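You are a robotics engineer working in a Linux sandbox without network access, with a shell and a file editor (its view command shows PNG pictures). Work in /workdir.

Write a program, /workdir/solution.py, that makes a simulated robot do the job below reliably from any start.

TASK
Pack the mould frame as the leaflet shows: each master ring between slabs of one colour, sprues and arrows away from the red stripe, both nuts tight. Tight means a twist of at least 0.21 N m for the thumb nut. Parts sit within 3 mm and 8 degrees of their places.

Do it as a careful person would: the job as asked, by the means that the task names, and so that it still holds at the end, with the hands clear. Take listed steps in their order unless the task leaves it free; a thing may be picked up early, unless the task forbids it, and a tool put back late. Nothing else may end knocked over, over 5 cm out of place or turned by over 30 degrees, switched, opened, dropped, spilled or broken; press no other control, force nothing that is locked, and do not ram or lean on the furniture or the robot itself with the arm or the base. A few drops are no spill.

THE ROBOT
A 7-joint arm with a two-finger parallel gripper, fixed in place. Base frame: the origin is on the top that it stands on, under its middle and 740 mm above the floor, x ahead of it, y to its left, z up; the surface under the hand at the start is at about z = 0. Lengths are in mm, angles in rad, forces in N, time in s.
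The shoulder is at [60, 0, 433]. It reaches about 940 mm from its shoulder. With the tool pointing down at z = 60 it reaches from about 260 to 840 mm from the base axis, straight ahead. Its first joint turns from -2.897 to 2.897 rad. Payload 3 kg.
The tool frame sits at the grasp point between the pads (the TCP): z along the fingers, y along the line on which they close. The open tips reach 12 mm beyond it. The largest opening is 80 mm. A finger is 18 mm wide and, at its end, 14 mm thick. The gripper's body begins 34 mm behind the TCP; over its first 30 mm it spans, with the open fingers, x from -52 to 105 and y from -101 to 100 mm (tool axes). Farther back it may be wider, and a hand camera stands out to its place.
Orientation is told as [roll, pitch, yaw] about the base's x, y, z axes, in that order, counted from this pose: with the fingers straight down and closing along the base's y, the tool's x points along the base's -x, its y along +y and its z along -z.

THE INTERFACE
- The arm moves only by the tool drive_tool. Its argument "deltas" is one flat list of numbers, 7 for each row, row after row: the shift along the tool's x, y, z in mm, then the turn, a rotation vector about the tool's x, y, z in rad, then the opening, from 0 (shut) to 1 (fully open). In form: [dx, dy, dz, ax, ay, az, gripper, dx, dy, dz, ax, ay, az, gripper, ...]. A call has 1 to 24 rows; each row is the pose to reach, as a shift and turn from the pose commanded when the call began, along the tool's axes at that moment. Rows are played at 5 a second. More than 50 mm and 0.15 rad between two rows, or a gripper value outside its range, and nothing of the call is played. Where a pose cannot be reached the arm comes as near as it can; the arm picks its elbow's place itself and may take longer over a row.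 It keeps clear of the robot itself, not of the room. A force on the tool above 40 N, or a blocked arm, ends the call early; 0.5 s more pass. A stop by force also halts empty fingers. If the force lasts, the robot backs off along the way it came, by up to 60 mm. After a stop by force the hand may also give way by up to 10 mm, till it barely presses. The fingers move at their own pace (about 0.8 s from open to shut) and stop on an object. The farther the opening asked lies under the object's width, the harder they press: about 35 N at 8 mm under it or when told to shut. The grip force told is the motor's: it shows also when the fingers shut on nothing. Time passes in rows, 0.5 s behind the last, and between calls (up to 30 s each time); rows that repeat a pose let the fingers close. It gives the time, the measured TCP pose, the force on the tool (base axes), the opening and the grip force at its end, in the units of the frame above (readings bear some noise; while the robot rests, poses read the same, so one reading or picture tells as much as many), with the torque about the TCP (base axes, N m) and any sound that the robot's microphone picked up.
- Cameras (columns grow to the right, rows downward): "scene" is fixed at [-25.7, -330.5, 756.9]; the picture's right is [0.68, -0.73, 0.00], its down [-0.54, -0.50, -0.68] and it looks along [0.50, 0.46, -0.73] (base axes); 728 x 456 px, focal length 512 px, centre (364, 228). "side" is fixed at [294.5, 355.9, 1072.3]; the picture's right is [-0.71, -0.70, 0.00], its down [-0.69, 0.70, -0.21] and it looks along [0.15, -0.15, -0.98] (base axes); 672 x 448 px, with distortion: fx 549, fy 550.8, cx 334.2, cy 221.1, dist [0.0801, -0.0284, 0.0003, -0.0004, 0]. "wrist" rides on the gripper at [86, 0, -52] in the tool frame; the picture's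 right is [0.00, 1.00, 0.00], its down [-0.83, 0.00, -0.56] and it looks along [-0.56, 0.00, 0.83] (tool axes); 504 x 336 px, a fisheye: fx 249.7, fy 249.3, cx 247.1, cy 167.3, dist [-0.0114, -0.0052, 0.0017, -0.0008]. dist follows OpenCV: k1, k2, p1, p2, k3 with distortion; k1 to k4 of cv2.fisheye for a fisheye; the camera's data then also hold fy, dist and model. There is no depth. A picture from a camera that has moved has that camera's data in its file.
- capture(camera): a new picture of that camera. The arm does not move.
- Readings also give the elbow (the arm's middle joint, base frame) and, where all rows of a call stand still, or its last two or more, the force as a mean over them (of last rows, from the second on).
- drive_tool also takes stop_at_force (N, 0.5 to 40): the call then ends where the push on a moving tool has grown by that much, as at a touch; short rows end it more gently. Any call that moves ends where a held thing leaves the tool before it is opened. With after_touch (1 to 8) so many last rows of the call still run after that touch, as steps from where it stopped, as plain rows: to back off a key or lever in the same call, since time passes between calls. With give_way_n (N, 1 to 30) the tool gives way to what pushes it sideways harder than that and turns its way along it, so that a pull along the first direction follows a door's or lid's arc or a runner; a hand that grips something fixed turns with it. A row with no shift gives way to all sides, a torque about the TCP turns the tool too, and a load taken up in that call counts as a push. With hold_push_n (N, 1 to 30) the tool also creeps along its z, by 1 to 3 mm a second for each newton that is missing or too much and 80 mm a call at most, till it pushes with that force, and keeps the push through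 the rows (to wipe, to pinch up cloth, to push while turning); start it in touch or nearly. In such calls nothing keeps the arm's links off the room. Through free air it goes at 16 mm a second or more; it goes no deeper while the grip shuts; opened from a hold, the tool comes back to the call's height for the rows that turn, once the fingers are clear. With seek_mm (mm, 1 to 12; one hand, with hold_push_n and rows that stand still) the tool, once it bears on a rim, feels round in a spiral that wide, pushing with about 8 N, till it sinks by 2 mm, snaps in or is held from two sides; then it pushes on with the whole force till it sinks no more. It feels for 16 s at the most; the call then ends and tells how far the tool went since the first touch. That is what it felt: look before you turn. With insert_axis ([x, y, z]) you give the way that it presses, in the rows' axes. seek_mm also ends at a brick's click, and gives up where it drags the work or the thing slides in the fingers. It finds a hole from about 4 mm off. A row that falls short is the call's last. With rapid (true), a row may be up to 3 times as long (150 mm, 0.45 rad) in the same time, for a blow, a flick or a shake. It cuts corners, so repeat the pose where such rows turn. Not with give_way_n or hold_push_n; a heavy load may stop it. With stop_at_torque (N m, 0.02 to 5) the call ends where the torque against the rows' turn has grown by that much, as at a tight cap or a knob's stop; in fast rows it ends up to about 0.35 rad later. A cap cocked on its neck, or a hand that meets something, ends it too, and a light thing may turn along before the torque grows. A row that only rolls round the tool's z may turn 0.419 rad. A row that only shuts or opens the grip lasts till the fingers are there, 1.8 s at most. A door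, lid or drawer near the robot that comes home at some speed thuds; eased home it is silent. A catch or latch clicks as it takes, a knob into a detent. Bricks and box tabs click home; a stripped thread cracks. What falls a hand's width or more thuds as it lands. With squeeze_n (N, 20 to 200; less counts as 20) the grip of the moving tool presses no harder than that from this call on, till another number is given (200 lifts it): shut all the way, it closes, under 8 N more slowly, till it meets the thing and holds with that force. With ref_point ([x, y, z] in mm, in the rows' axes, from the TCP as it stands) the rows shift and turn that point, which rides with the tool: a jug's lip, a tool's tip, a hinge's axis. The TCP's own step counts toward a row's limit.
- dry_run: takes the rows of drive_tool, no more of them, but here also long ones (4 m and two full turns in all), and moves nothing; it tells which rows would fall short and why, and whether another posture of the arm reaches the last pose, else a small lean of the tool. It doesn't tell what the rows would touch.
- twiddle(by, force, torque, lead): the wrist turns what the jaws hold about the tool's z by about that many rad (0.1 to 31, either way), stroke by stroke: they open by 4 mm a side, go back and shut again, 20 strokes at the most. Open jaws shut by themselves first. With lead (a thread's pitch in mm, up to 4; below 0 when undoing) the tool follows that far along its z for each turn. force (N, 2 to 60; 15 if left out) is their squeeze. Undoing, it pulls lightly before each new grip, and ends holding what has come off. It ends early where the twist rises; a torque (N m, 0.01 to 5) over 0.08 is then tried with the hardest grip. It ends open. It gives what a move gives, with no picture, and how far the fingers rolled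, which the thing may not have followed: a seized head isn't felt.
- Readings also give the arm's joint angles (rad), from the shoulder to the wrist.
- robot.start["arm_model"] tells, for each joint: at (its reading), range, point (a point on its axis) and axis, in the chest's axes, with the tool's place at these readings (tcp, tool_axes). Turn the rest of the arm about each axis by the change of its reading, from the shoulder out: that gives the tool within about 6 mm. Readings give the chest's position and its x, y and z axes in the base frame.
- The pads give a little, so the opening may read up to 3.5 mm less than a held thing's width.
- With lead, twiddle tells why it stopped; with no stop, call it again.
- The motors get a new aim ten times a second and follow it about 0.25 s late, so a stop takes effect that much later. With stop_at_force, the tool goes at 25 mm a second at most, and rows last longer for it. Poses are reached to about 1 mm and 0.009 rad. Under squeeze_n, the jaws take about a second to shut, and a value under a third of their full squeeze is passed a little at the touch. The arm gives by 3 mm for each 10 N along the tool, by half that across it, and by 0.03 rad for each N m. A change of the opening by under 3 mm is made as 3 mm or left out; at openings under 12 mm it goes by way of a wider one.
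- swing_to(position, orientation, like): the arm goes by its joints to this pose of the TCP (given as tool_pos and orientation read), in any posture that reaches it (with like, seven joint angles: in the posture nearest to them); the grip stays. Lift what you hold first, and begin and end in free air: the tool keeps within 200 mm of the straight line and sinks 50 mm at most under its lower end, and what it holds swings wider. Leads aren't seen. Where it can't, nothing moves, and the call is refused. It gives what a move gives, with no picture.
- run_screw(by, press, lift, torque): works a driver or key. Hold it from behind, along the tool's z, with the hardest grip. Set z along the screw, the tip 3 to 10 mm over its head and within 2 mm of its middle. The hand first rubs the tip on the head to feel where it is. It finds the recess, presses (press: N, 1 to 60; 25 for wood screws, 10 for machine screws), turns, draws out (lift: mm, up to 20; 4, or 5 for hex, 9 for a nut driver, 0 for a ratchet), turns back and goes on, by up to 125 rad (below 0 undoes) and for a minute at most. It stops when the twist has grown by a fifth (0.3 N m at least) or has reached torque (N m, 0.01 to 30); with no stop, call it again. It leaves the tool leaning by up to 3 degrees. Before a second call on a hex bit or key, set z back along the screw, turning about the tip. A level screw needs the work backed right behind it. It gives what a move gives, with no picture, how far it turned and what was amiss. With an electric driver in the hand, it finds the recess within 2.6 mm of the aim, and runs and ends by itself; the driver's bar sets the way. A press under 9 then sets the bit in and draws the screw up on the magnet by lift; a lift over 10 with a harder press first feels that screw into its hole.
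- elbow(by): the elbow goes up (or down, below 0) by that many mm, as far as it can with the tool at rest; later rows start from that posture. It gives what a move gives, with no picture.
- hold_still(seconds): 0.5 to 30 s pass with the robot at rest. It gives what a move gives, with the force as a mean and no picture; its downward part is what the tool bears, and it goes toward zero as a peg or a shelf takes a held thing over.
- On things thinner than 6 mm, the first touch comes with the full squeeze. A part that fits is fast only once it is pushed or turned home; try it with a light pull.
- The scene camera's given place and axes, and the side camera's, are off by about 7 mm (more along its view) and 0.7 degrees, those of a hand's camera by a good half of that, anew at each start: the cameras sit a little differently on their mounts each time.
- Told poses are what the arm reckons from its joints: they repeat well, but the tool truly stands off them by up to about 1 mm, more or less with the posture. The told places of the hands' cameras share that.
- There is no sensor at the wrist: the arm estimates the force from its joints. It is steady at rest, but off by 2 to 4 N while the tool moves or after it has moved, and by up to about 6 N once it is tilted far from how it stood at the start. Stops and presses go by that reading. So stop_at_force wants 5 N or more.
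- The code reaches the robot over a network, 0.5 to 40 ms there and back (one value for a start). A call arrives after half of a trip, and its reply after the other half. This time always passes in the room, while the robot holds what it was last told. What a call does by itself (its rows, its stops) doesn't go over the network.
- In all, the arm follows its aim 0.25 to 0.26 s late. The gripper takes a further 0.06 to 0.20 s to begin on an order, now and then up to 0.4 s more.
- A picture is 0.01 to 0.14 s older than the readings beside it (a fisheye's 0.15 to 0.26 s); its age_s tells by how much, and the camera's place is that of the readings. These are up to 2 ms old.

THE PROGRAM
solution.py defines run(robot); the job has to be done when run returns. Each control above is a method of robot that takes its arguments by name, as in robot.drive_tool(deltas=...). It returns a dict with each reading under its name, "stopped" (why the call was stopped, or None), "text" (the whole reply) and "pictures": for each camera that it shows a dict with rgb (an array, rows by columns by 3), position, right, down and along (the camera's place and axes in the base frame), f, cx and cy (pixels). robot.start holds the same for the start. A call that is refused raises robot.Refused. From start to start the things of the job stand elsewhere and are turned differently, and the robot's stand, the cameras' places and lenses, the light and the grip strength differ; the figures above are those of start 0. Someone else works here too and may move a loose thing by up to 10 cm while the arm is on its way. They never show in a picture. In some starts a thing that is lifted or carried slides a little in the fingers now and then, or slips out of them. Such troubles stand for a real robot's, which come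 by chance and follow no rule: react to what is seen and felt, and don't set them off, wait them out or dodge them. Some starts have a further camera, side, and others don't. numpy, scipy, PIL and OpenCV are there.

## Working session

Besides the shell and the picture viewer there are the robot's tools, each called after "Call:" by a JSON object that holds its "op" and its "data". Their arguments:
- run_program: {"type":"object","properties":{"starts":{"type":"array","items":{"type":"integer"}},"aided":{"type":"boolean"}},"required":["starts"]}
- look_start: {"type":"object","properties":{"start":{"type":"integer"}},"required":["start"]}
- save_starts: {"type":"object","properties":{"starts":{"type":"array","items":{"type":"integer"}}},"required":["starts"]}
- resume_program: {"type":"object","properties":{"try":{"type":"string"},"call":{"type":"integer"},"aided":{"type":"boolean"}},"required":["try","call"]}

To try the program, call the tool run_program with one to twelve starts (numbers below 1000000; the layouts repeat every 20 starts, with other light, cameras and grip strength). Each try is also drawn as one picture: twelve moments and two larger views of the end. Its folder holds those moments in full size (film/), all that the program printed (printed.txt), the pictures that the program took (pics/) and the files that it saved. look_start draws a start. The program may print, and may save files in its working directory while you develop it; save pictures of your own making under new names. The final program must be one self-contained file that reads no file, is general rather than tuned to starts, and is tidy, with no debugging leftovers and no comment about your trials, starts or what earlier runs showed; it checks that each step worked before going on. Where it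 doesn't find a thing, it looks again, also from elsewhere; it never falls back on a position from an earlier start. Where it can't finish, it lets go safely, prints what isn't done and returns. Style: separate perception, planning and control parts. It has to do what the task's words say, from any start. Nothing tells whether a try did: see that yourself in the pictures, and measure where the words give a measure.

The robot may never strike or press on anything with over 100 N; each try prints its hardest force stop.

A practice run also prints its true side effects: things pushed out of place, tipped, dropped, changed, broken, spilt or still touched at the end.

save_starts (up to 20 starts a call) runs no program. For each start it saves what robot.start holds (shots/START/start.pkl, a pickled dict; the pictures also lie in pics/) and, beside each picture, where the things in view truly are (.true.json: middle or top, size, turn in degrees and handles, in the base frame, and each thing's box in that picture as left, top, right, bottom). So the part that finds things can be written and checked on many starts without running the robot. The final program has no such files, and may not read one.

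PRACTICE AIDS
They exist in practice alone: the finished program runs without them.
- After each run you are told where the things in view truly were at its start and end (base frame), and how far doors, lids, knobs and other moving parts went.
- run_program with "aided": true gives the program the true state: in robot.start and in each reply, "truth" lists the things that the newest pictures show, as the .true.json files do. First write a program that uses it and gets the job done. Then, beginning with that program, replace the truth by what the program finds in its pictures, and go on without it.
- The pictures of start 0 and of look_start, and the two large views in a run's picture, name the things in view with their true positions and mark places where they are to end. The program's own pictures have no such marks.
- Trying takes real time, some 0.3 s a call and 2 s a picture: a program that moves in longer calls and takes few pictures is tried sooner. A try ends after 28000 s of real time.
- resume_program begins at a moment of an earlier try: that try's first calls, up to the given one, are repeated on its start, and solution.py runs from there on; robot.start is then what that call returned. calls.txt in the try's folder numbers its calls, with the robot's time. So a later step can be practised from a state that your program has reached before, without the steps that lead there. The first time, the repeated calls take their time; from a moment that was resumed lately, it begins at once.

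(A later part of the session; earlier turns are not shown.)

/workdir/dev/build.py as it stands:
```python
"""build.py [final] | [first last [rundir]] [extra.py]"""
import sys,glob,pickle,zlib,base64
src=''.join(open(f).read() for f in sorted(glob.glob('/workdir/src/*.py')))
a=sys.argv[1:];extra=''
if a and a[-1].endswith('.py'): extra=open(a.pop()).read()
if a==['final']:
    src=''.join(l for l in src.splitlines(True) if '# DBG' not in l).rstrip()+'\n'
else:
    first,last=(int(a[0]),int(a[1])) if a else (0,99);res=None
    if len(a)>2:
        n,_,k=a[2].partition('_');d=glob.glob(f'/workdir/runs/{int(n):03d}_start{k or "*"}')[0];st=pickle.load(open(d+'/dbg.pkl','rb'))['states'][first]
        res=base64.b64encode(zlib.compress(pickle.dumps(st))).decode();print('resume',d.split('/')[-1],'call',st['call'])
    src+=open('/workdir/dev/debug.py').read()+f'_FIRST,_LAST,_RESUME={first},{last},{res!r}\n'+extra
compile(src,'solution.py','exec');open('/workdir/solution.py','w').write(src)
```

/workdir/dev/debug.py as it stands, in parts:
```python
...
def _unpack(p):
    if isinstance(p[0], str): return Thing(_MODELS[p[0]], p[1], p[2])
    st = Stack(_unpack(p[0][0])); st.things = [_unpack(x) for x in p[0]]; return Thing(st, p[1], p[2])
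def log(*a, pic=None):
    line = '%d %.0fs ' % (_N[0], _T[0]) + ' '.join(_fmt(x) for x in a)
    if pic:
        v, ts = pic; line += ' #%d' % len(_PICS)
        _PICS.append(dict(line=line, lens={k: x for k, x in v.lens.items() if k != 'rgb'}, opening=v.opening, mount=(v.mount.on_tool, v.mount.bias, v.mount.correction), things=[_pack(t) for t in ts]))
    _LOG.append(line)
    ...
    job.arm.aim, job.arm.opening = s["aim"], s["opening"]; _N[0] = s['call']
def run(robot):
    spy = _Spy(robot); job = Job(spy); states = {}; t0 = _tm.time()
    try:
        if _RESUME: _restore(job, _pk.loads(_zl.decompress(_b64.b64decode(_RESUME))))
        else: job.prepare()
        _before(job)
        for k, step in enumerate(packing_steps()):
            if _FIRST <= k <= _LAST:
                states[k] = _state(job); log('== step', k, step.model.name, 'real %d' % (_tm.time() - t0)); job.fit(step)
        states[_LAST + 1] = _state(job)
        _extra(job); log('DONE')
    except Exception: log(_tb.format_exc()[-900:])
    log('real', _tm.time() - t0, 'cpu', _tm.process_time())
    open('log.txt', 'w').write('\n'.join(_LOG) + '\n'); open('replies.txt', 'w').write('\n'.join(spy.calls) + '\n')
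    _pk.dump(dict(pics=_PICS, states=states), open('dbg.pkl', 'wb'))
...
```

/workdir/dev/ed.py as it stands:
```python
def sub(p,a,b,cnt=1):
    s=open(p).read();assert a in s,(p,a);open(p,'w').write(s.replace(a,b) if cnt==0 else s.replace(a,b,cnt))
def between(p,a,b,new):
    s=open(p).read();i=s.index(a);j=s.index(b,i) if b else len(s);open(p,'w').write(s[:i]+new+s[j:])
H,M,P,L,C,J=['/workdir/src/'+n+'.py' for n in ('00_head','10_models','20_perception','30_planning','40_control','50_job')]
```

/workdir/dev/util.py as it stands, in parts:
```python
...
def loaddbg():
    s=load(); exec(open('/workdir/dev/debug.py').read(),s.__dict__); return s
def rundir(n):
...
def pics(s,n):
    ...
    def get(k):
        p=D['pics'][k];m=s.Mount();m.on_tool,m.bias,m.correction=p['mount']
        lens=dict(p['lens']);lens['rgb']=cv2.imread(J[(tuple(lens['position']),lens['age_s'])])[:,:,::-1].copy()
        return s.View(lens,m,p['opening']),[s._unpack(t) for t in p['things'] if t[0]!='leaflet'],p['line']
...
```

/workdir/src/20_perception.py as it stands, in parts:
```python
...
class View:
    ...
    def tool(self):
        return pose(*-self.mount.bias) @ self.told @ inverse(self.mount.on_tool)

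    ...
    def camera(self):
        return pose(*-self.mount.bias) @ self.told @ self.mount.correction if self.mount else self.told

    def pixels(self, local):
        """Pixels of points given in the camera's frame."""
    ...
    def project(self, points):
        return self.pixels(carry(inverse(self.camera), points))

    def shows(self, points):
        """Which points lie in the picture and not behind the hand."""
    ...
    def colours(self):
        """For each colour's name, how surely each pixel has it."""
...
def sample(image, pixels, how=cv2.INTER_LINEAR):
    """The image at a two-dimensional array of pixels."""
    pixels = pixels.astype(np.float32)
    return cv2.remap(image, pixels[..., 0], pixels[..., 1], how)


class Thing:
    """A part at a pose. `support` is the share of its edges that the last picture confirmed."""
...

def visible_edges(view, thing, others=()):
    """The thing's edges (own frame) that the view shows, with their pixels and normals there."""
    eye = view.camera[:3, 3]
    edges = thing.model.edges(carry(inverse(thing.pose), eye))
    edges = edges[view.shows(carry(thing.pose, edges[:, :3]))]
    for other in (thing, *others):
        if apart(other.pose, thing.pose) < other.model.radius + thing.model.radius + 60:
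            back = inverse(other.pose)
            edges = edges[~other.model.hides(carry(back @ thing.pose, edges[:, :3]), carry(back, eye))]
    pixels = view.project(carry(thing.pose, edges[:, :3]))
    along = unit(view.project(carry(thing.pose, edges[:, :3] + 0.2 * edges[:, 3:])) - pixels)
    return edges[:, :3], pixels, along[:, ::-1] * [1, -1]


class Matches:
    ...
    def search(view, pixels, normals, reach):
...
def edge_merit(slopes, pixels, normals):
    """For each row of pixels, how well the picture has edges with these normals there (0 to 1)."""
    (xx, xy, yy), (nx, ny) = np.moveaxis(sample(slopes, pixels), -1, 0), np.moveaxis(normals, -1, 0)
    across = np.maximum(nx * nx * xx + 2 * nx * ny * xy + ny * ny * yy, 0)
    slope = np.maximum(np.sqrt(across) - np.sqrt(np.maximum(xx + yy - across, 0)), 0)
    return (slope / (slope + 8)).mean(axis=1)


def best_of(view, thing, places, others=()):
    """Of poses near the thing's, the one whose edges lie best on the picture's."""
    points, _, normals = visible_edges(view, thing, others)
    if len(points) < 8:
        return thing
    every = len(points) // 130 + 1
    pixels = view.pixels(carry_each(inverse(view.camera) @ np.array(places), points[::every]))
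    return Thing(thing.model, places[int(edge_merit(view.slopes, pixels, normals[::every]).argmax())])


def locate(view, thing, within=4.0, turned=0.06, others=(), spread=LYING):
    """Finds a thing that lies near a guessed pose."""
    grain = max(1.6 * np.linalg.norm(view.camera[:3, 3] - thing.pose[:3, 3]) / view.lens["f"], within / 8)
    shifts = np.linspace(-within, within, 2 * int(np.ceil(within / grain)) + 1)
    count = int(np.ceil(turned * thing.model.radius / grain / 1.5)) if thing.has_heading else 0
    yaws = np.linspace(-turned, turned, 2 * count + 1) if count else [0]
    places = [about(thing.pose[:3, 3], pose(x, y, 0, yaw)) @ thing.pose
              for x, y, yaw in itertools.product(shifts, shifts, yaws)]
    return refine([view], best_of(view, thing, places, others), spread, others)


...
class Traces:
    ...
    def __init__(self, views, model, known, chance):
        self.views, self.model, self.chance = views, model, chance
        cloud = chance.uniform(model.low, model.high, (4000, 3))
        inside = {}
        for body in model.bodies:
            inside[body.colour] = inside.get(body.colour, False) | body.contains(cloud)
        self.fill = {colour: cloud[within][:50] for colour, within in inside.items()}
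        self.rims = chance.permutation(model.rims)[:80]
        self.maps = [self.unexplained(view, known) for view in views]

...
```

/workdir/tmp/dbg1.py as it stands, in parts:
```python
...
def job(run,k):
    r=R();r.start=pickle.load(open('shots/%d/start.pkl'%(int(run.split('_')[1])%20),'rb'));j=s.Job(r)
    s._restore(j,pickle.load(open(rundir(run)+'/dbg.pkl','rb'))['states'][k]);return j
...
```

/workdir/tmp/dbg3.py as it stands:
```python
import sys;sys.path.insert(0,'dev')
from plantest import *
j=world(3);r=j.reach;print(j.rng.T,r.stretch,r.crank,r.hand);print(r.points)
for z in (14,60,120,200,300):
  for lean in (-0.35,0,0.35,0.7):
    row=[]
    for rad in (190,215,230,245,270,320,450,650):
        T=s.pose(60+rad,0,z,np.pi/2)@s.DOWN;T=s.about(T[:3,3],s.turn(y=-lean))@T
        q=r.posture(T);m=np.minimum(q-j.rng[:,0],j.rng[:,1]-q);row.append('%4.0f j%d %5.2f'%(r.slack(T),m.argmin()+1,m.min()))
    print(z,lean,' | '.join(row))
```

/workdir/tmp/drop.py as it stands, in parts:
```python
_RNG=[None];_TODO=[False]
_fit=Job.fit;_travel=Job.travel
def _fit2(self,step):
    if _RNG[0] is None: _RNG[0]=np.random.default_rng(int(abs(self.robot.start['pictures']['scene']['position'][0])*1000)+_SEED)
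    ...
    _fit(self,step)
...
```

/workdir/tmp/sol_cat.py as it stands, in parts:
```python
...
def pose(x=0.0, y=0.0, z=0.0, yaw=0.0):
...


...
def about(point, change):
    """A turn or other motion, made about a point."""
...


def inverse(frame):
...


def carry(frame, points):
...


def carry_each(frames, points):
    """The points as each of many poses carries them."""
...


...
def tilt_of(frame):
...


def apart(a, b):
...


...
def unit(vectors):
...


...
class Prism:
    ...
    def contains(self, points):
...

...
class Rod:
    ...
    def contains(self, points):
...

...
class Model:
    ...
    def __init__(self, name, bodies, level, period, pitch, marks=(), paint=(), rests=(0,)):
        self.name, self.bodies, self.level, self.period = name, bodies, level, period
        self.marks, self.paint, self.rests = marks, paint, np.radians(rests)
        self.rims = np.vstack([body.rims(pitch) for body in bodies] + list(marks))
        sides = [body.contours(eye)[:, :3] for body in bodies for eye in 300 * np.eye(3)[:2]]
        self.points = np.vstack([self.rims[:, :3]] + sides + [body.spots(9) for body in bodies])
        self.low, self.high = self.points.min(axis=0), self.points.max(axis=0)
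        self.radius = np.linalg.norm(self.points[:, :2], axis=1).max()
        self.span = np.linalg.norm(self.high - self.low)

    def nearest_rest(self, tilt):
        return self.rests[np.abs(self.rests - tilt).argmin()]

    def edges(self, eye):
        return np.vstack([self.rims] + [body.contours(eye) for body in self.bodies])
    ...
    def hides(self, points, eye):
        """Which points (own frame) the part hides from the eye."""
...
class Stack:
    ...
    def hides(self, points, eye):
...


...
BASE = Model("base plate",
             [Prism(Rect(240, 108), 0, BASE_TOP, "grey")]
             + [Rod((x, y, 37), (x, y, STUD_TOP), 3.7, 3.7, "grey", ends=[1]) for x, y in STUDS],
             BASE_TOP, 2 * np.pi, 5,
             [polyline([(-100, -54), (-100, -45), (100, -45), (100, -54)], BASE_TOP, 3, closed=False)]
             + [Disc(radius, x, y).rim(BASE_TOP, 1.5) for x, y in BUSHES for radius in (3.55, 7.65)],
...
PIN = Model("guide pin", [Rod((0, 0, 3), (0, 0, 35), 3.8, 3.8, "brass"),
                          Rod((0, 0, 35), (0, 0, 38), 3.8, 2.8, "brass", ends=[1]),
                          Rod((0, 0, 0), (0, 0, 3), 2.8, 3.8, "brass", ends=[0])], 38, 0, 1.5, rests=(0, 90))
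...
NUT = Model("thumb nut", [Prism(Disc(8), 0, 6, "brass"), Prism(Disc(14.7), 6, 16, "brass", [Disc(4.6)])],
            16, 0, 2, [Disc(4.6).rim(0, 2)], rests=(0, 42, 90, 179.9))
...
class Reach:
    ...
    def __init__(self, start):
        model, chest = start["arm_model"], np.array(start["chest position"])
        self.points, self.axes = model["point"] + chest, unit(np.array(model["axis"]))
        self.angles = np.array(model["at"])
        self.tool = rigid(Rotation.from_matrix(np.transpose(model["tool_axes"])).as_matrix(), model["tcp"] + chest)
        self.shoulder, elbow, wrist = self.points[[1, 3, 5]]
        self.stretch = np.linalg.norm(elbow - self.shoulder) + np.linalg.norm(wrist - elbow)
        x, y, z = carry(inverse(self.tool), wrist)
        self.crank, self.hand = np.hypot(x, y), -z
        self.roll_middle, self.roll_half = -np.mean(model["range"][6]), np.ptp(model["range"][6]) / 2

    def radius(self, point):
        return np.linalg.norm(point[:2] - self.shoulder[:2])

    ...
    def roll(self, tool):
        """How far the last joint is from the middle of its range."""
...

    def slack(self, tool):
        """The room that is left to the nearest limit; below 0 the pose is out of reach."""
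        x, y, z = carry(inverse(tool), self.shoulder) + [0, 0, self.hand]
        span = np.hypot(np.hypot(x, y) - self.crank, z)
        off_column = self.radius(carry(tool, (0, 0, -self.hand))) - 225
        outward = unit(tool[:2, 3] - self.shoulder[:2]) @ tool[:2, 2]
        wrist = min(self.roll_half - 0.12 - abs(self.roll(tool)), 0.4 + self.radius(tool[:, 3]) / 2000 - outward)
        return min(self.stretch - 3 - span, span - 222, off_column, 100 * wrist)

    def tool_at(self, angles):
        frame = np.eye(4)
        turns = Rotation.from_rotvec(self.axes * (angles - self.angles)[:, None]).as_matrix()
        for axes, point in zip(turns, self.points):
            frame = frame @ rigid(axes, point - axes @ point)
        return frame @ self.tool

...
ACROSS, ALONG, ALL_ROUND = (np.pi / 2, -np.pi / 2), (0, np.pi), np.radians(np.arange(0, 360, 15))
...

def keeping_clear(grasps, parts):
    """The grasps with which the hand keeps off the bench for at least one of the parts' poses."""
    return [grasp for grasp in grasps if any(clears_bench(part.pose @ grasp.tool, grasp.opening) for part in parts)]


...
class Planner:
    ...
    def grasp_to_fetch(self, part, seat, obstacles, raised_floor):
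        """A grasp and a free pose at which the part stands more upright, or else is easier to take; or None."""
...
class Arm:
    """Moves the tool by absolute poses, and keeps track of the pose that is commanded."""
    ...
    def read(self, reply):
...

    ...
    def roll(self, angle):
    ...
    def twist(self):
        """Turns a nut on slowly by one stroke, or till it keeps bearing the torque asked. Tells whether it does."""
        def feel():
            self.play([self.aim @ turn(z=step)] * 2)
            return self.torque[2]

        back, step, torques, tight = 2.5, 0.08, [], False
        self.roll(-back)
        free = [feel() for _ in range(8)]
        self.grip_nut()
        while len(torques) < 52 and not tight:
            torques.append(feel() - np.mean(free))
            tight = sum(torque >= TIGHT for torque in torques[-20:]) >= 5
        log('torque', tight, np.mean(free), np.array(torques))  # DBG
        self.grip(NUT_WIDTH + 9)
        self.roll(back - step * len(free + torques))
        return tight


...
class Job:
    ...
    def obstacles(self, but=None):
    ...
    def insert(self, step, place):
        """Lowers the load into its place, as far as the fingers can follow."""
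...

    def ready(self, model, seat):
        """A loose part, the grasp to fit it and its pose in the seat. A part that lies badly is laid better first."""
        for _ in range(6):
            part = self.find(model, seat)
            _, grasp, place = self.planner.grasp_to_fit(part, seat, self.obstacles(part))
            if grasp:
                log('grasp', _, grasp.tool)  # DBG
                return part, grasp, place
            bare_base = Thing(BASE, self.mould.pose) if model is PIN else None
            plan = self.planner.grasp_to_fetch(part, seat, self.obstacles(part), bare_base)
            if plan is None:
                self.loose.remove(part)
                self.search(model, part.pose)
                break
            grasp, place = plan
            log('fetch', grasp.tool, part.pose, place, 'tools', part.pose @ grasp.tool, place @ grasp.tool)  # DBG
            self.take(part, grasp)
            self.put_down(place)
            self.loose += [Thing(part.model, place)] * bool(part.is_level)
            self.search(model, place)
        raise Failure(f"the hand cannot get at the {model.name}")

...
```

View /workdir/tmp/a.png

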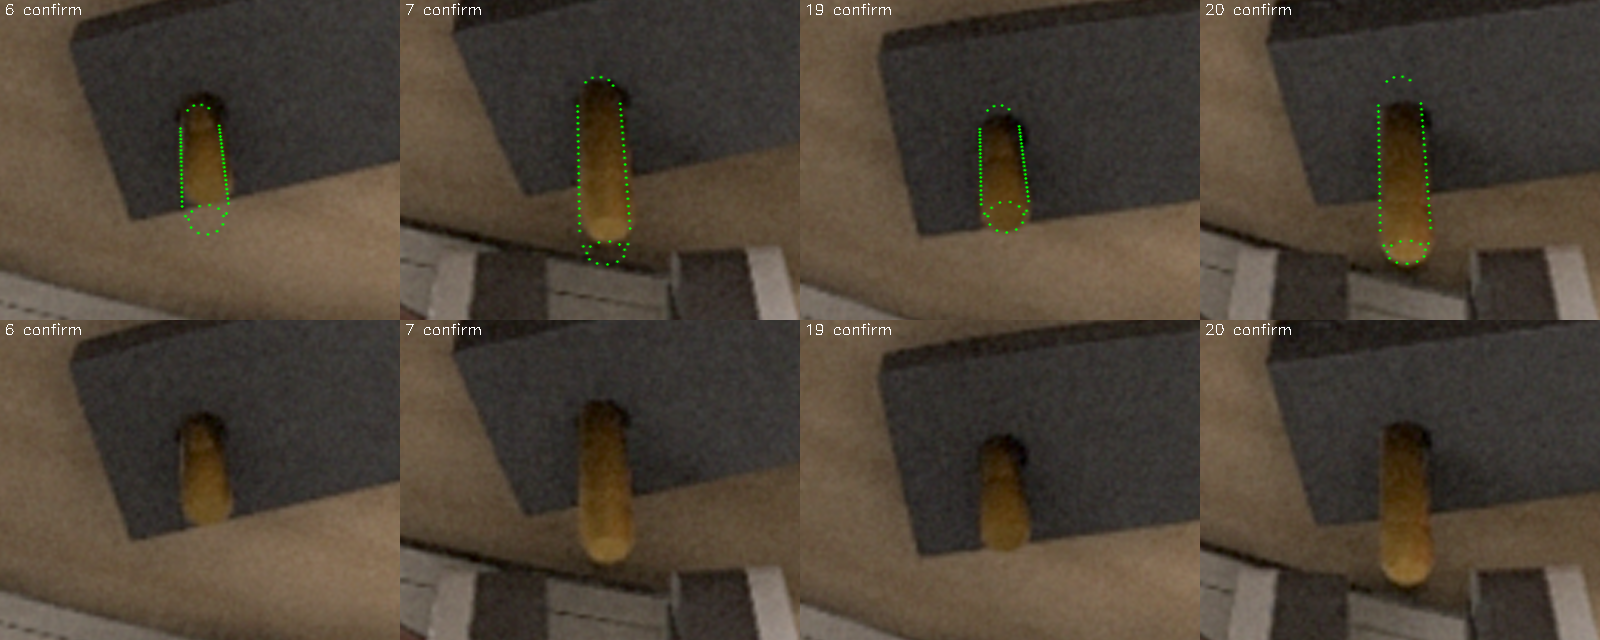

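```bash
cd /workdir && for f in runs/02[0-7]_*/log.txt; do awk -v f=$f '/ grasp | fetch /{g=$0} /SLID/{print f, substr(g,1,75), "=>", substr($0,1,130)}' $f; done | sed 's/runs.//;s/.log.txt//' | grep -v "tilt 180.0\] *=>\|tilt 180.0\] \[" | cut -c1-250; grep -c SLID runs/02[137]_*/log.txt | awk -F: '{s+=$2} END {print s, NR}'
```

```text
023_start28 63 117s grasp 7.61 [0.0 0.0 31.6|yaw -15.0 tilt 168.0] => 72 131s inhand [0.32 0.03 0.35|-0 0 -0] 0.60 [0.06 0.05 -0.98|0 -1 0] 0.93 SLID
11 28
```

```bash
cd /workdir && cat > tmp/e6.py <<'E'
import sys;sys.path.insert(0,'dev')
from ed import *
sub(M,'''        self.span = np.linalg.norm(self.high - self.low)
''','''        self.span = np.linalg.norm(self.high - self.low)
        cloud, inside = np.random.default_rng(0).uniform(self.low, self.high, (4000, 3)), {}
        for body in bodies:
            inside[body.colour] = inside.get(body.colour, False) | body.contains(cloud)
        self.fill = {colour: cloud[within][:50] for colour, within in inside.items()}
''')
between(P,'        cloud = chance.uniform','        self.rims = chance','')
s=open(P).read().replace('self.fill','self.model.fill');open(P,'w').write(s)
sub(P,'''            for colour, points in self.model.fill.items():
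                total += sample(colours[colour], view.pixels(carry_each(local, points))).mean(axis=1) / len(self.model.fill)
''','''            total += colour_merit(view, colours, local, self.model.fill)
''')
sub(P,'chance.choice(self.model.fill[colour], count)','chance.choice(model.fill[colour], count)')
between(P,'def visible_edges','    pixels = view.project(carry(thing.pose, edges[:, :3]))','''def in_sight(view, place, rows, screens):
    """Those rows of points or edges, told in the frame `place`, that neither the hand nor the things hide."""
    rows = rows[view.shows(carry(place, rows[:, :3]))]
    for thing in screens:
        if apart(thing.pose, place) < thing.model.radius + np.abs(rows).max(initial=0) + 70:
            back = inverse(thing.pose)
            rows = rows[~thing.model.hides(carry(back @ place, rows[:, :3]), carry(back, view.camera[:3, 3]))]
    return rows


def visible_edges(view, thing, others=()):
    """The thing's edges (own frame) that the view shows, with their pixels and normals there."""
    edges = thing.model.edges(carry(inverse(thing.pose), view.camera[:3, 3]))
    edges = in_sight(view, thing.pose, edges, (thing, *others))
''')
between(P,'def best_of','def locate','''def colour_merit(view, colours, in_camera, fill):
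    """For each pose in the camera's frame, the share of a part's points that lie on their colour."""
    shares = [sample(colours[colour], view.pixels(carry_each(in_camera, points))).mean(axis=1)
              for colour, points in fill.items() if len(points)]
    return sum(shares) / len(fill)


def best_of(view, thing, places, others=()):
    """Of poses near the thing's, the one whose edges and colours lie best on the picture's."""
    points, _, normals = visible_edges(view, thing, others)
    if len(points) < 8:
        return thing
    local, every = inverse(view.camera) @ np.array(places), len(points) // 130 + 1
    fill = {colour: in_sight(view, thing.pose, spots, others) for colour, spots in thing.model.fill.items()}
    merit = edge_merit(view.slopes, view.pixels(carry_each(local, points[::every])), normals[::every])
    merit += colour_merit(view, view.colours, local, fill) / 2
    return Thing(thing.model, places[int(merit.argmax())])


''')
sub(L,'''        self.stretch = np.linalg.norm(elbow - self.shoulder) + np.linalg.norm(wrist - elbow)
''','''        self.upper_arm, self.forearm = np.linalg.norm([elbow - self.shoulder, wrist - elbow], axis=1)
''')
sub(L,'''np.ptp(model["range"][6]) / 2
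''','''np.ptp(model["range"][6]) / 2
        self.least_bend = self.bend(self.tool) - self.angles[5] + model["range"][5][0]
''')
between(L,'    def slack','    def tool_at','''    def span(self, tool):
        """The distance from the shoulder to the wrist."""
        x, y, z = carry(inverse(tool), self.shoulder)
        return np.hypot(np.hypot(x, y) - self.crank, z + self.hand)

    def bend(self, tool):
        """How far the hand is bent inward from the line of the forearm."""
        head = carry(tool, (0, 0, -self.hand))
        lean = np.arctan2(unit(head[:2] - self.shoulder[:2]) @ tool[:2, 2], -tool[2, 2])
        out, down = self.radius(head) - self.crank * np.cos(lean), self.shoulder[2] - head[2] + self.crank * np.sin(lean)
        cosine = (out ** 2 + down ** 2 + self.forearm ** 2 - self.upper_arm ** 2) / (2 * self.forearm * np.hypot(out, down))
        return np.arctan2(out, down) - np.arccos(min(cosine, 1)) - lean

    def slack(self, tool):
        """The room that is left to the nearest limit; below 0 the pose is out of reach."""
        span, off_column = self.span(tool), self.radius(carry(tool, (0, 0, -self.hand))) - 225
        wrist = min(100 * (self.roll_half - 0.12 - abs(self.roll(tool))), 300 * (self.bend(tool) - self.least_bend) - 5)
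        return min(self.upper_arm + self.forearm - 3 - span, span - 222, off_column, wrist)

''')
sub(L,'''def keeping_clear(''','''def ways_to_turn(part):
    """The part's pose; for a round part that stands on its head, one for each way in which it can be turned back."""
    yaws = ALL_ROUND[::2] if tilt_of(part.pose) > 3.1 and not part.model.period else [0]
    return [about(part.middle, pose(yaw=yaw)) @ part.pose for yaw in yaws]


def keeping_clear(''')
between(J,'            bare_base =','            grasp, place = plan','''            plan = self.plan_fetch(part, seat)
            if plan is None:
                self.loose.remove(part)
                self.search(model, part.pose)
                break
''')
sub(J,'''    def ready(''','''    def plan_fetch(self, part, seat):
        bare_base = Thing(BASE, self.mould.pose) if part.model is PIN else None
        for place in ways_to_turn(part):
            part.pose = place
            plan = self.planner.grasp_to_fetch(part, seat, self.obstacles(part), bare_base)
            if plan:
                return plan
        return None

    def ready(''')
sub(C,'torques[-20:]) >= 5','torques[-28:-8]) >= 5')
sub(C,'or till it keeps bearing the torque asked','or till well after it has borne the torque asked')
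sub('dev/debug.py','def run(robot):','''def _nutyaw(arm):
    d = arm.robot.r.capture(camera='wrist'); T = d.get('truth', []); T = T['things'] if isinstance(T, dict) and 'things' in T else T; _N[0] += 1
    return [(t['yaw'], t['foot_top_z'][0]) for t in T if 'nut' in t['name'] and np.hypot(*(np.array(t['centre'][:2]) - arm.pose[:2, 3])) < 10]
_sd, _tt = Arm.spin_down, Job.tighten
def _sd2(arm, *a): arm.y0 = _nutyaw(arm); _sd(arm, *a); arm.y1 = _nutyaw(arm)
def _tt2(job): _tt(job); y = _nutyaw(job.arm); a = job.arm; log('NUT', a.y0, a.y1, y, y and a.y0 and (a.y0[0][0] - y[0][0]) % 360)
Arm.spin_down, Job.tighten = _sd2, _tt2
def run(robot):''')
E
python3 tmp/e6.py; sed -i 's/r.stretch,//' tmp/dbg3.py; python3 tmp/dbg3.py | tail -20
cat > tmp/dbg4.py <<'E'
from dbg1 import *
import re,glob
rng=np.random.default_rng(0);E=[]
for d in sorted(glob.glob('runs/02[367]_*')):
    run=d[6:8]+'_'+d.split('start')[1];g=pics(s,run);st=g.states[0];T=[s._unpack(t) for t in st['bench'] if t[0]!='leaflet'];H=[t for t in T if t.model is s.HOLDER][0]
    for k,l in enumerate(g.lines):
        if 'confirm guide pin' in l:
            v,t,_=g(k);h=s.locate(v,H);c=[h.pose@s.pose(x,0,4) for x in (-30,30)];c=[p for p in c if s.apart(p,t[0].pose)<8]
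            if not c or h.support<.6: continue
            e=[s.apart(c[0],s.locate(v,s.Thing(s.PIN,s.pose(*rng.normal(0,1.2,2))@c[0]),4,.04,[h]).pose) for _ in range(8)];E+=e
            if max(e)>2: print(run,k,np.array(e))
E=np.array(E);print(len(E),np.median(E),(E>2).mean())
E
python3 tmp/dbg4.py; sed -i 's|local, fill) / 2|local, fill) * 0|' src/20_perception.py; python3 tmp/dbg4.py;  sed -i 's|local, fill) \* 0|local, fill) / 2|' src/20_perception.py
```

```text
14 -0.35   36 j4  0.16 |   59 j4  0.21 |   70 j4  0.25 |   82 j4  0.28 |  101 j4  0.34 |  142 j4  0.48 |  196 j4  0.88 |   49 j2  0.54
14 0  -55 j6 -0.17 |  -27 j6 -0.07 |  -11 j6 -0.02 |    4 j6  0.03 |   29 j6  0.11 |   72 j6  0.26 |  169 j6  0.58 |  116 j2  0.70
14 0.35 -250 j6 -0.82 | -221 j6 -0.72 | -204 j6 -0.66 | -187 j6 -0.61 | -161 j6 -0.52 | -111 j6 -0.35 |   -1 j6  0.01 |  145 j6  0.50
14 0.7 -396 j6 -1.30 | -372 j6 -1.22 | -358 j6 -1.18 | -343 j6 -1.13 | -319 j6 -1.05 | -272 j6 -0.89 | -159 j6 -0.51 |   -7 j6 -0.01
60 -0.35   10 j4  0.06 |   30 j4  0.12 |   42 j4  0.16 |   54 j4  0.20 |   76 j4  0.26 |  120 j4  0.40 |  196 j4  0.82 |   61 j2  0.65
60 0  -35 j6 -0.06 |  -13 j4 -0.01 |   -4 j4  0.02 |    7 j4  0.05 |   24 j4  0.10 |   63 j4  0.22 |  176 j4  0.59 |  130 j2  0.81
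60 0.35 -244 j6 -0.80 | -210 j6 -0.68 | -190 j6 -0.62 | -172 j6 -0.56 | -142 j6 -0.46 |  -89 j6 -0.28 |   19 j6  0.08 |  157 j6  0.54
60 0.7 -407 j6 -1.34 | -380 j6 -1.25 | -363 j6 -1.19 | -346 j6 -1.14 | -319 j6 -1.05 | -266 j6 -0.87 | -148 j6 -0.48 |    1 j6  0.02
120 -0.35  -23 j4 -0.04 |   -0 j4  0.03 |   13 j4  0.07 |   27 j4  0.11 |   51 j4  0.19 |   99 j4  0.34 |  196 j4  0.76 |   72 j2  0.78
120 0  -75 j4 -0.20 |  -57 j4 -0.14 |  -45 j4 -0.11 |  -33 j4 -0.07 |  -11 j4 -0.01 |   33 j4  0.13 |  155 j4  0.52 |  144 j2  0.95
120 0.35 -211 j6 -0.69 | -169 j6 -0.55 | -146 j6 -0.47 | -125 j6 -0.40 |  -94 j6 -0.30 |  -43 j6 -0.13 |   54 j6  0.20 |  179 j6  0.61
120 0.7 -415 j6 -1.37 | -380 j6 -1.25 | -359 j6 -1.18 | -338 j6 -1.11 | -305 j6 -1.00 | -245 j6 -0.80 | -123 j6 -0.39 |   19 j6  0.08
200 -0.35  -44 j4 -0.10 |  -19 j4 -0.03 |   -4 j4  0.02 |   11 j4  0.06 |   36 j4  0.14 |   86 j4  0.30 |  196 j4  0.73 |   78 j2  0.93
200 0 -117 j4 -0.34 |  -92 j4 -0.26 |  -78 j4 -0.21 |  -63 j4 -0.16 |  -38 j4 -0.09 |   11 j4  0.06 |  141 j4  0.47 |  154 j2  1.12
200 0.35 -144 j4 -0.46 | -130 j4 -0.39 | -119 j4 -0.35 | -108 j4 -0.31 |  -87 j4 -0.24 |  -42 j4 -0.10 |   82 j4  0.28 |  196 j6  0.74
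200 0.7 -398 j6 -1.31 | -342 j6 -1.12 | -310 j6 -1.02 | -282 j6 -0.92 | -240 j6 -0.78 | -175 j6 -0.57 |  -68 j6 -0.21 |   52 j6  0.19
300 -0.35  -22 j4 -0.04 |    1 j4  0.03 |   15 j4  0.07 |   29 j4  0.12 |   52 j4  0.19 |  100 j4  0.34 |  196 j4  0.76 |   72 j2  1.06
300 0  -96 j4 -0.27 |  -75 j4 -0.20 |  -62 j4 -0.16 |  -49 j4 -0.12 |  -26 j4 -0.05 |   21 j4  0.09 |  147 j4  0.49 |  150 j4  1.24
300 0.35 -174 j4 -0.59 | -153 j4 -0.52 | -140 j4 -0.43 | -126 j4 -0.38 | -102 j4 -0.29 |  -53 j4 -0.13 |   76 j4  0.26 |  196 j6  0.93
300 0.7 -204 j4 -0.57 | -187 j4 -0.53 | -179 j4 -0.51 | -168 j4 -0.59 | -146 j4 -0.47 |  -99 j4 -0.28 |   29 j4  0.12 |  109 j6  0.38
23_25 11 [1.3  1.32 1.34 2.04 1.31 1.27 0.65 1.31]
27_1 6 [1.27 2.12 1.23 1.26 1.21 1.18 1.29 1.19]
27_3 6 [2.02 2.02 2.03 2.   2.   2.03 2.01 2.02]
488 1.12156435259284 0.01639344262295082
27_1 6 [1.27 2.12 1.23 1.26 1.21 1.18 1.29 1.19]
27_12 6 [4.56 4.55 0.72 4.52 4.49 0.71 0.72 0.72]
27_3 6 [2.02 2.02 2.07 2.   2.02 2.03 2.01 2.02]
488 1.1341740897738988 0.02459016393442623
```

```bash
cd /workdir && (timeout 570 python3 dev/plantest.py - $(seq 0 19) > tmp/p1.txt 2>&1 & timeout 570 python3 dev/droptest.py 3 6 0 2 3 8 12 5 14 16 > tmp/p2.txt 2>&1; wait); cat tmp/p1.txt | sed 's/ 0s//g;s/window //g;s/view z140, //g' | cut -c1-200; grep -c . tmp/p2.txt; grep -E "NO|slack|Err" tmp/p2.txt | cut -c1-200
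```

```text
0 frame: fetch 141mm, to slack -5 | orange cover: fetch 65mm
1 blue bed: fetch 127mm 1s | frame: fetch 115mm, to slack -17, carry slack -3 | orange cover: fetch 109mm
2 frame: fetch 115mm | orange cover: fetch 57mm
3 frame: fetch 72mm, to slack -8 | orange cover: fetch 72mm
4 frame: fetch 130mm | orange cover: fetch 74mm
5 orange cover: fetch 90mm
6 frame: fetch 141mm, to slack -3 | orange cover: fetch 97mm
7 frame: fetch 72mm, to slack -11 | orange cover: fetch 74mm
8 blue bed: fetch 90mm | frame: fetch 40mm | orange cover: fetch 90mm
9 frame: to slack -2 | blue bed: fetch 51mm | frame: fetch 115mm | orange cover: fetch 97mm
10 blue bed: fetch 97mm | frame: fetch 80mm, to slack -5 | orange cover: fetch 97mm
11 frame: fetch 105mm, to slack -7 | orange cover: fetch 65mm
12 frame: fetch 90mm, to slack -3 | orange cover: fetch 97mm
13 frame: fetch 92mm | pink cover: fetch 18mm 1s | orange cover: fetch 97mm
14 frame: fetch 97mm | orange cover: fetch 108mm
15 blue bed: fetch 40mm | frame: fetch 141mm | orange cover: fetch 90mm
16 orange cover: fetch 97mm
17 blue bed: fetch 51mm | frame: fetch 121mm, to slack -3 | pink cover: fetch 18mm 2s | orange cover: fetch 127mm
18 blue bed: fetch 65mm | frame: fetch 130mm | orange cover: fetch 90mm
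19 blue bed: fetch 131mm | frame: fetch 121mm, to slack -12 | orange cover: fetch 54mm
48
0 pin h0 1s NOFETCH r689 [-226.1 44.9 3.8|yaw 8.5 tilt 90.0]
12 pin h0 1s NOFETCH r615 [-153.1 -22.0 3.8|yaw -48.8 tilt 90.0]
16 nut h0 1s NOFETCH r431 [240.2 157.5 16.0|yaw 24.6 tilt 179.9]
```

```bash
cd /workdir && sed -i 's/^_SEED=.*/_SEED=1;_PROB=dict(pin=0,frame=.6,bed=.6,ring=.8,cover=.6,plate=1,nut=1)/' tmp/drop.py && python3 dev/build.py tmp/drop.py && cat > dev/sum.sh <<'E'
#!/bin/bash
# sum.sh run [pattern]
for d in /workdir/runs/$(printf %03d $1)_start*; do echo "== ${d##*/}"; grep -E "${2:-DROP|FAIL|!!|Error|Impasse|DONE|stray |NUT}" $d/log.txt | grep -v "!!.*left the tool" | awk '!s[$1 $3]++' | sed 's/; the commanded.*//' | cut -c1-${3:-130} | head -${4:-45}; done
E
chmod +x dev/sum.sh
```

```text
(no output)
```

Call:
{"op": "run_program", "data": {"starts": [0,7,8,13], "aided": true}}

```text
start 0: the program ran to its end; ended at 1069 s after 736 calls; force stops 3, the hardest at 44 N; side effects: none; picture: runs/028_start0/film.png
truly, at the start (base frame, mm): guide pin middle [744.0, 278.0, 23.0], turned 43.0 degrees; guide pin middle [700.0, 237.0, 23.0], turned 43.0 degrees; window frame middle [235.0, 15.0, 6.0], turned -135.0 degrees; window frame middle [333.0, -85.0, 6.0], turned -129.0 degrees; pink rubber bed middle [508.0, 389.0, 6.0], turned -99.0 degrees; pink rubber cover middle [682.0, 325.0, 6.0], turned -137.0 degrees; master ring middle [441.0, 310.0, 5.0], turned 104.0 degrees; orange rubber bed middle [631.0, 390.0, 6.0], turned -138.0 degrees; orange rubber cover middle [749.0, 405.0, 6.0], turned -162.0 degrees; master ring middle [414.0, 234.0, 5.0], turned 135.0 degrees; blue rubber bed middle [539.0, 505.0, 6.0],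 turned -168.0 degrees; blue rubber cover middle [623.0, 258.0, 6.0], turned -133.0 degrees; master ring middle [364.0, 172.0, 5.0], turned 105.0 degrees; press plate middle [592.0, 69.0, 14.0], turned -133.0 degrees; thumb nut middle [482.0, -88.0, 8.0], turned 61.0 degrees; thumb nut middle [409.0, -151.0, 8.0], turned 82.0 degrees
truly, at the end (base frame, mm): guide pin middle [450.0, 64.0, 24.0], turned -1.0 degrees; guide pin middle [545.0, 241.0, 24.0], turned 56.0 degrees; window frame middle [232.0, 16.0, 6.0], turned -136.0 degrees; window frame middle [498.0, 153.0, 20.0], turned -135.0 degrees; pink rubber bed middle [539.0, 194.0, 20.0], turned -135.0 degrees; pink rubber cover middle [682.0, 325.0, 6.0], turned -137.0 degrees; master ring middle [508.0, 259.0, 9.0], turned 37.0 degrees; orange rubber bed middle [499.0, 153.0, 20.0], turned -135.0 degrees; orange rubber cover middle [749.0, 405.0, 6.0], turned -162.0 degrees; master ring middle [542.0, 191.0, 26.0], turned -135.0 degrees; blue rubber bed middle [457.0, 112.0, 20.0], turned -135.0 degrees; blue rubber cover middle [623.0, 258.0, 6.0], turned -133.0 degrees; master ring middle [501.0, 150.0, 26.0], turned 44.0 degrees; press plate middle [592.0, 69.0, 14.0], turned -133.0 degrees; thumb nut middle [482.0, -88.0, 8.0], turned 61.0 degrees; thumb nut middle [409.0, -151.0, 8.0], turned 82.0 degrees
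window frame: dropped
window frame: stopped in row 15: the force on the tool passed its limit at 44 N (the readings are from after the stop); the commanded pose is now the measured one
window frame: stopped in row 15: the force on the tool passed its limit at 40 N (the readings are from after the stop); the commanded pose is now the measured one
window frame: stopped in row 16: the force on the tool passed its limit at 40 N (the readings are from after the stop); the commanded pose is now the measured one
pink bed: dropped
blue bed: dropped
master ring: dropped
master ring: dropped
master ring: the hand cannot get at the master ring
master ring: the hand cannot get at the master ring
master ring: the hand cannot get at the master ring
master ring: the hand cannot get at the master ring
master ring: the hand cannot get at the master ring
master ring: the hand cannot get at the master ring
master ring: the hand cannot get at the master ring
master ring: the hand cannot get at the master ring
master ring: the hand cannot get at the master ring
master ring: the hand cannot get at the master ring

start 7: the program ran to its end; ended at 1734 s after 1225 calls; force stops 1, the hardest at 40 N; side effects: none; picture: runs/028_start7/film.png
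truly, at the start (base frame, mm): window frame middle [278.0, -33.0, 6.0], turned 176.0 degrees; window frame middle [174.0, -247.0, 6.0], turned 164.0 degrees; pink rubber bed middle [612.0, -85.0, 6.0], turned -177.0 degrees; pink rubber cover middle [720.0, -263.0, 6.0], turned 177.0 degrees; master ring middle [531.0, -97.0, 5.0], turned 94.0 degrees; orange rubber bed middle [710.0, -165.0, 6.0], turned -163.0 degrees; orange rubber cover middle [825.0, -272.0, 6.0], turned 161.0 degrees; master ring middle [459.0, -122.0, 5.0], turned 60.0 degrees; blue rubber bed middle [808.0, -53.0, 6.0], turned 142.0 degrees; blue rubber cover middle [646.0, -258.0, 6.0], turned 178.0 degrees; master ring middle [376.0, -140.0, 5.0], turned 84.0 degrees; press plate middle [480.0, -374.0, 14.0], turned 176.0 degrees; thumb nut middle [299.0, -390.0, 8.0], turned -2.0 degrees; thumb nut middle [177.0, -387.0, 8.0], turned -14.0 degrees; wax stem middle [-100.0, -319.0, 60.0], turned -180.0 degrees; plain band pattern middle [13.0, -207.0, 25.0], turned -173.0 degrees
truly, at the end (base frame, mm): guide pin middle [364.0, -273.0, 24.0], turned -40.0 degrees; guide pin middle [556.0, -215.0, 24.0], turned -20.0 degrees; window frame middle [460.0, -243.0, 32.0], turned -180.0 degrees; window frame middle [459.0, -243.0, 20.0], turned -180.0 degrees; pink rubber bed middle [518.0, -243.0, 20.0], turned 180.0 degrees; pink rubber cover middle [518.0, -243.0, 32.0], turned -180.0 degrees; master ring middle [518.0, -248.0, 26.0], turned -180.0 degrees; orange rubber bed middle [460.0, -244.0, 20.0], turned -180.0 degrees; orange rubber cover middle [460.0, -243.0, 32.0], turned -180.0 degrees; master ring middle [402.0, -248.0, 26.0], turned 0.0 degrees; blue rubber bed middle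 [401.0, -244.0, 20.0], turned -180.0 degrees; blue rubber cover middle [402.0, -243.0, 32.0], turned -180.0 degrees; master ring middle [460.0, -248.0, 26.0], turned -180.0 degrees; press plate middle [461.0, -335.0, 22.0], turned -180.0 degrees; thumb nut middle [364.0, -244.0, 52.0], turned 124.0 degrees; thumb nut middle [556.0, -244.0, 52.0], turned -116.0 degrees
pink bed: dropped
orange bed: dropped
master ring: dropped
master ring: dropped
master ring: dropped
pink cover: dropped
orange cover: dropped
press plate: dropped
thumb nut: dropped
thumb nut: dropped
thumb nut: stopped in row 1: the force on the tool passed its limit at 40 N (the readings are from after the stop); the commanded pose is now the measured one
thumb nut: stopped in row 8: the force on the tool changed by as much as was asked; the commanded pose now lies on the row's line, as far along as the tool got
thumb nut: stopped in row 7: the force on the tool changed by as much as was asked; the commanded pose now lies on the row's line, as far along as the tool got
thumb nut: the thumb nut is gone from its place

start 8: the program ran to its end; ended at 2104 s after 1371 calls; force stops 4, the hardest at 40 N; side effects: mf frame0 is still touched; picture: runs/028_start8/film.png
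truly, at the start (base frame, mm): guide pin middle [358.0, 749.0, 23.0], turned 88.0 degrees; guide pin middle [355.0, 689.0, 23.0], turned 88.0 degrees; window frame middle [54.0, 315.0, 6.0], turned -90.0 degrees; window frame middle [275.0, 192.0, 6.0], turned -80.0 degrees; pink rubber bed middle [91.0, 626.0, 6.0], turned -60.0 degrees; pink rubber cover middle [279.0, 706.0, 6.0], turned -96.0 degrees; master ring middle [75.0, 506.0, 5.0], turned 146.0 degrees; orange rubber bed middle [121.0, 714.0, 6.0], turned -93.0 degrees; orange rubber cover middle [274.0, 787.0, 6.0], turned -124.0 degrees; master ring middle [155.0, 468.0, 5.0], turned -171.0 degrees; blue rubber bed middle [120.0, 813.0, 6.0], turned -105.0 degrees; blue rubber cover middle [265.0, 628.0, 6.0], turned -87.0 degrees; master ring middle [128.0, 364.0, 5.0], turned -176.0 degrees; press plate middle [364.0, 442.0, 14.0], turned -87.0 degrees; thumb nut middle [371.0, 294.0, 8.0], turned 89.0 degrees; thumb nut middle [388.0, 240.0, 8.0], turned 77.0 degrees
truly, at the end (base frame, mm): guide pin middle [273.0, 364.0, 24.0], turned 20.0 degrees; guide pin middle [215.0, 556.0, 24.0], turned 100.0 degrees; window frame middle [243.0, 459.0, 32.0], turned -90.0 degrees; window frame middle [245.0, 406.0, 20.0], turned -79.0 degrees; pink rubber bed middle [91.0, 626.0, 6.0], turned -60.0 degrees; pink rubber cover middle [279.0, 706.0, 6.0], turned -96.0 degrees; master ring middle [75.0, 506.0, 5.0], turned 146.0 degrees; orange rubber bed middle [121.0, 714.0, 6.0], turned -93.0 degrees; orange rubber cover middle [274.0, 787.0, 6.0], turned -124.0 degrees; master ring middle [155.0, 468.0, 5.0], turned -171.0 degrees; blue rubber bed middle [120.0, 813.0, 6.0], turned -105.0 degrees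; blue rubber cover middle [265.0, 628.0, 6.0], turned -87.0 degrees; master ring middle [128.0, 364.0, 5.0], turned -176.0 degrees; press plate middle [364.0, 442.0, 14.0], turned -87.0 degrees; thumb nut middle [371.0, 294.0, 8.0], turned 89.0 degrees; thumb nut middle [388.0, 240.0, 8.0], turned 77.0 degrees
window frame: dropped
window frame: the hand cannot get at the window frame
window frame: stopped in row 1: the force on the tool passed its limit at 40 N (the readings are from after the stop); the commanded pose is now the measured one
window frame: stopped in row 7: the force on the tool passed its limit at 40 N (the readings are from after the stop); the commanded pose is now the measured one
window frame: the window frame does not go in
window frame: the window frame does not go in
window frame: stopped in row 1: the force on the tool passed its limit at 40 N (the readings are from after the stop); the commanded pose is now the measured one
window frame: the window frame does not go in
window frame: the window frame does not go in
window frame: stopped in row 7: the force on the tool passed its limit at 40 N (the readings are from after the stop); the commanded pose is now the measured one

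start 13: the program ran to its end; ended at 1974 s after 1323 calls; force stops 1, the hardest at 40 N; side effects: mf frame0 is still touched; picture: runs/028_start13/film.png
truly, at the start (base frame, mm): guide pin middle [789.0, 227.0, 23.0], turned 62.0 degrees; guide pin middle [761.0, 174.0, 23.0], turned 62.0 degrees; window frame middle [244.0, 81.0, 6.0], turned -141.0 degrees; window frame middle [351.0, -72.0, 6.0], turned -132.0 degrees; pink rubber bed middle [536.0, 334.0, 6.0], turned -131.0 degrees; pink rubber cover middle [739.0, 280.0, 6.0], turned -136.0 degrees; master ring middle [494.0, 267.0, 5.0], turned 151.0 degrees; orange rubber bed middle [670.0, 327.0, 6.0], turned -144.0 degrees; orange rubber cover middle [805.0, 364.0, 6.0], turned -115.0 degrees; master ring middle [544.0, 252.0, 5.0], turned 136.0 degrees; blue rubber bed middle [666.0, 460.0, 6.0], turned -115.0 degrees; blue rubber cover middle [640.0, 239.0, 6.0], turned -130.0 degrees; master ring middle [418.0, 169.0, 5.0], turned 144.0 degrees; press plate middle [634.0, 35.0, 14.0], turned -133.0 degrees; thumb nut middle [476.0, -97.0, 8.0], turned 63.0 degrees; thumb nut middle [441.0, -158.0, 8.0], turned 36.0 degrees
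truly, at the end (base frame, mm): guide pin middle [486.0, 30.0, 24.0], turned 52.0 degrees; guide pin middle [580.0, 206.0, 24.0], turned 56.0 degrees; window frame middle [533.0, 119.0, 65.0], turned -135.0 degrees; window frame middle [468.0, 50.0, 20.0], turned -134.0 degrees; pink rubber bed middle [536.0, 334.0, 6.0], turned -131.0 degrees; pink rubber cover middle [739.0, 280.0, 6.0], turned -136.0 degrees; master ring middle [494.0, 267.0, 5.0], turned 151.0 degrees; orange rubber bed middle [670.0, 327.0, 6.0], turned -144.0 degrees; orange rubber cover middle [805.0, 364.0, 6.0], turned -115.0 degrees; master ring middle [544.0, 252.0, 5.0], turned 136.0 degrees; blue rubber bed middle [666.0, 460.0, 6.0], turned -115.0 degrees; blue rubber cover middle [640.0, 239.0, 6.0], turned -130.0 degrees; master ring middle [418.0, 169.0, 5.0], turned 144.0 degrees; press plate middle [634.0, 35.0, 14.0], turned -133.0 degrees; thumb nut middle [476.0, -97.0, 8.0], turned 63.0 degrees; thumb nut middle [441.0, -158.0, 8.0], turned 36.0 degrees
window frame: dropped
window frame: the window frame does not go in
window frame: stopped in row 10: the force on the tool passed its limit at 40 N (the readings are from after the stop); the commanded pose is now the measured one
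window frame: the window frame does not go in
window frame: the window frame does not go in
window frame: the window frame does not go in
window frame: the window frame does not go in
window frame: the window frame does not go in
window frame: the window frame does not go in
window frame: the window frame does not go in
```

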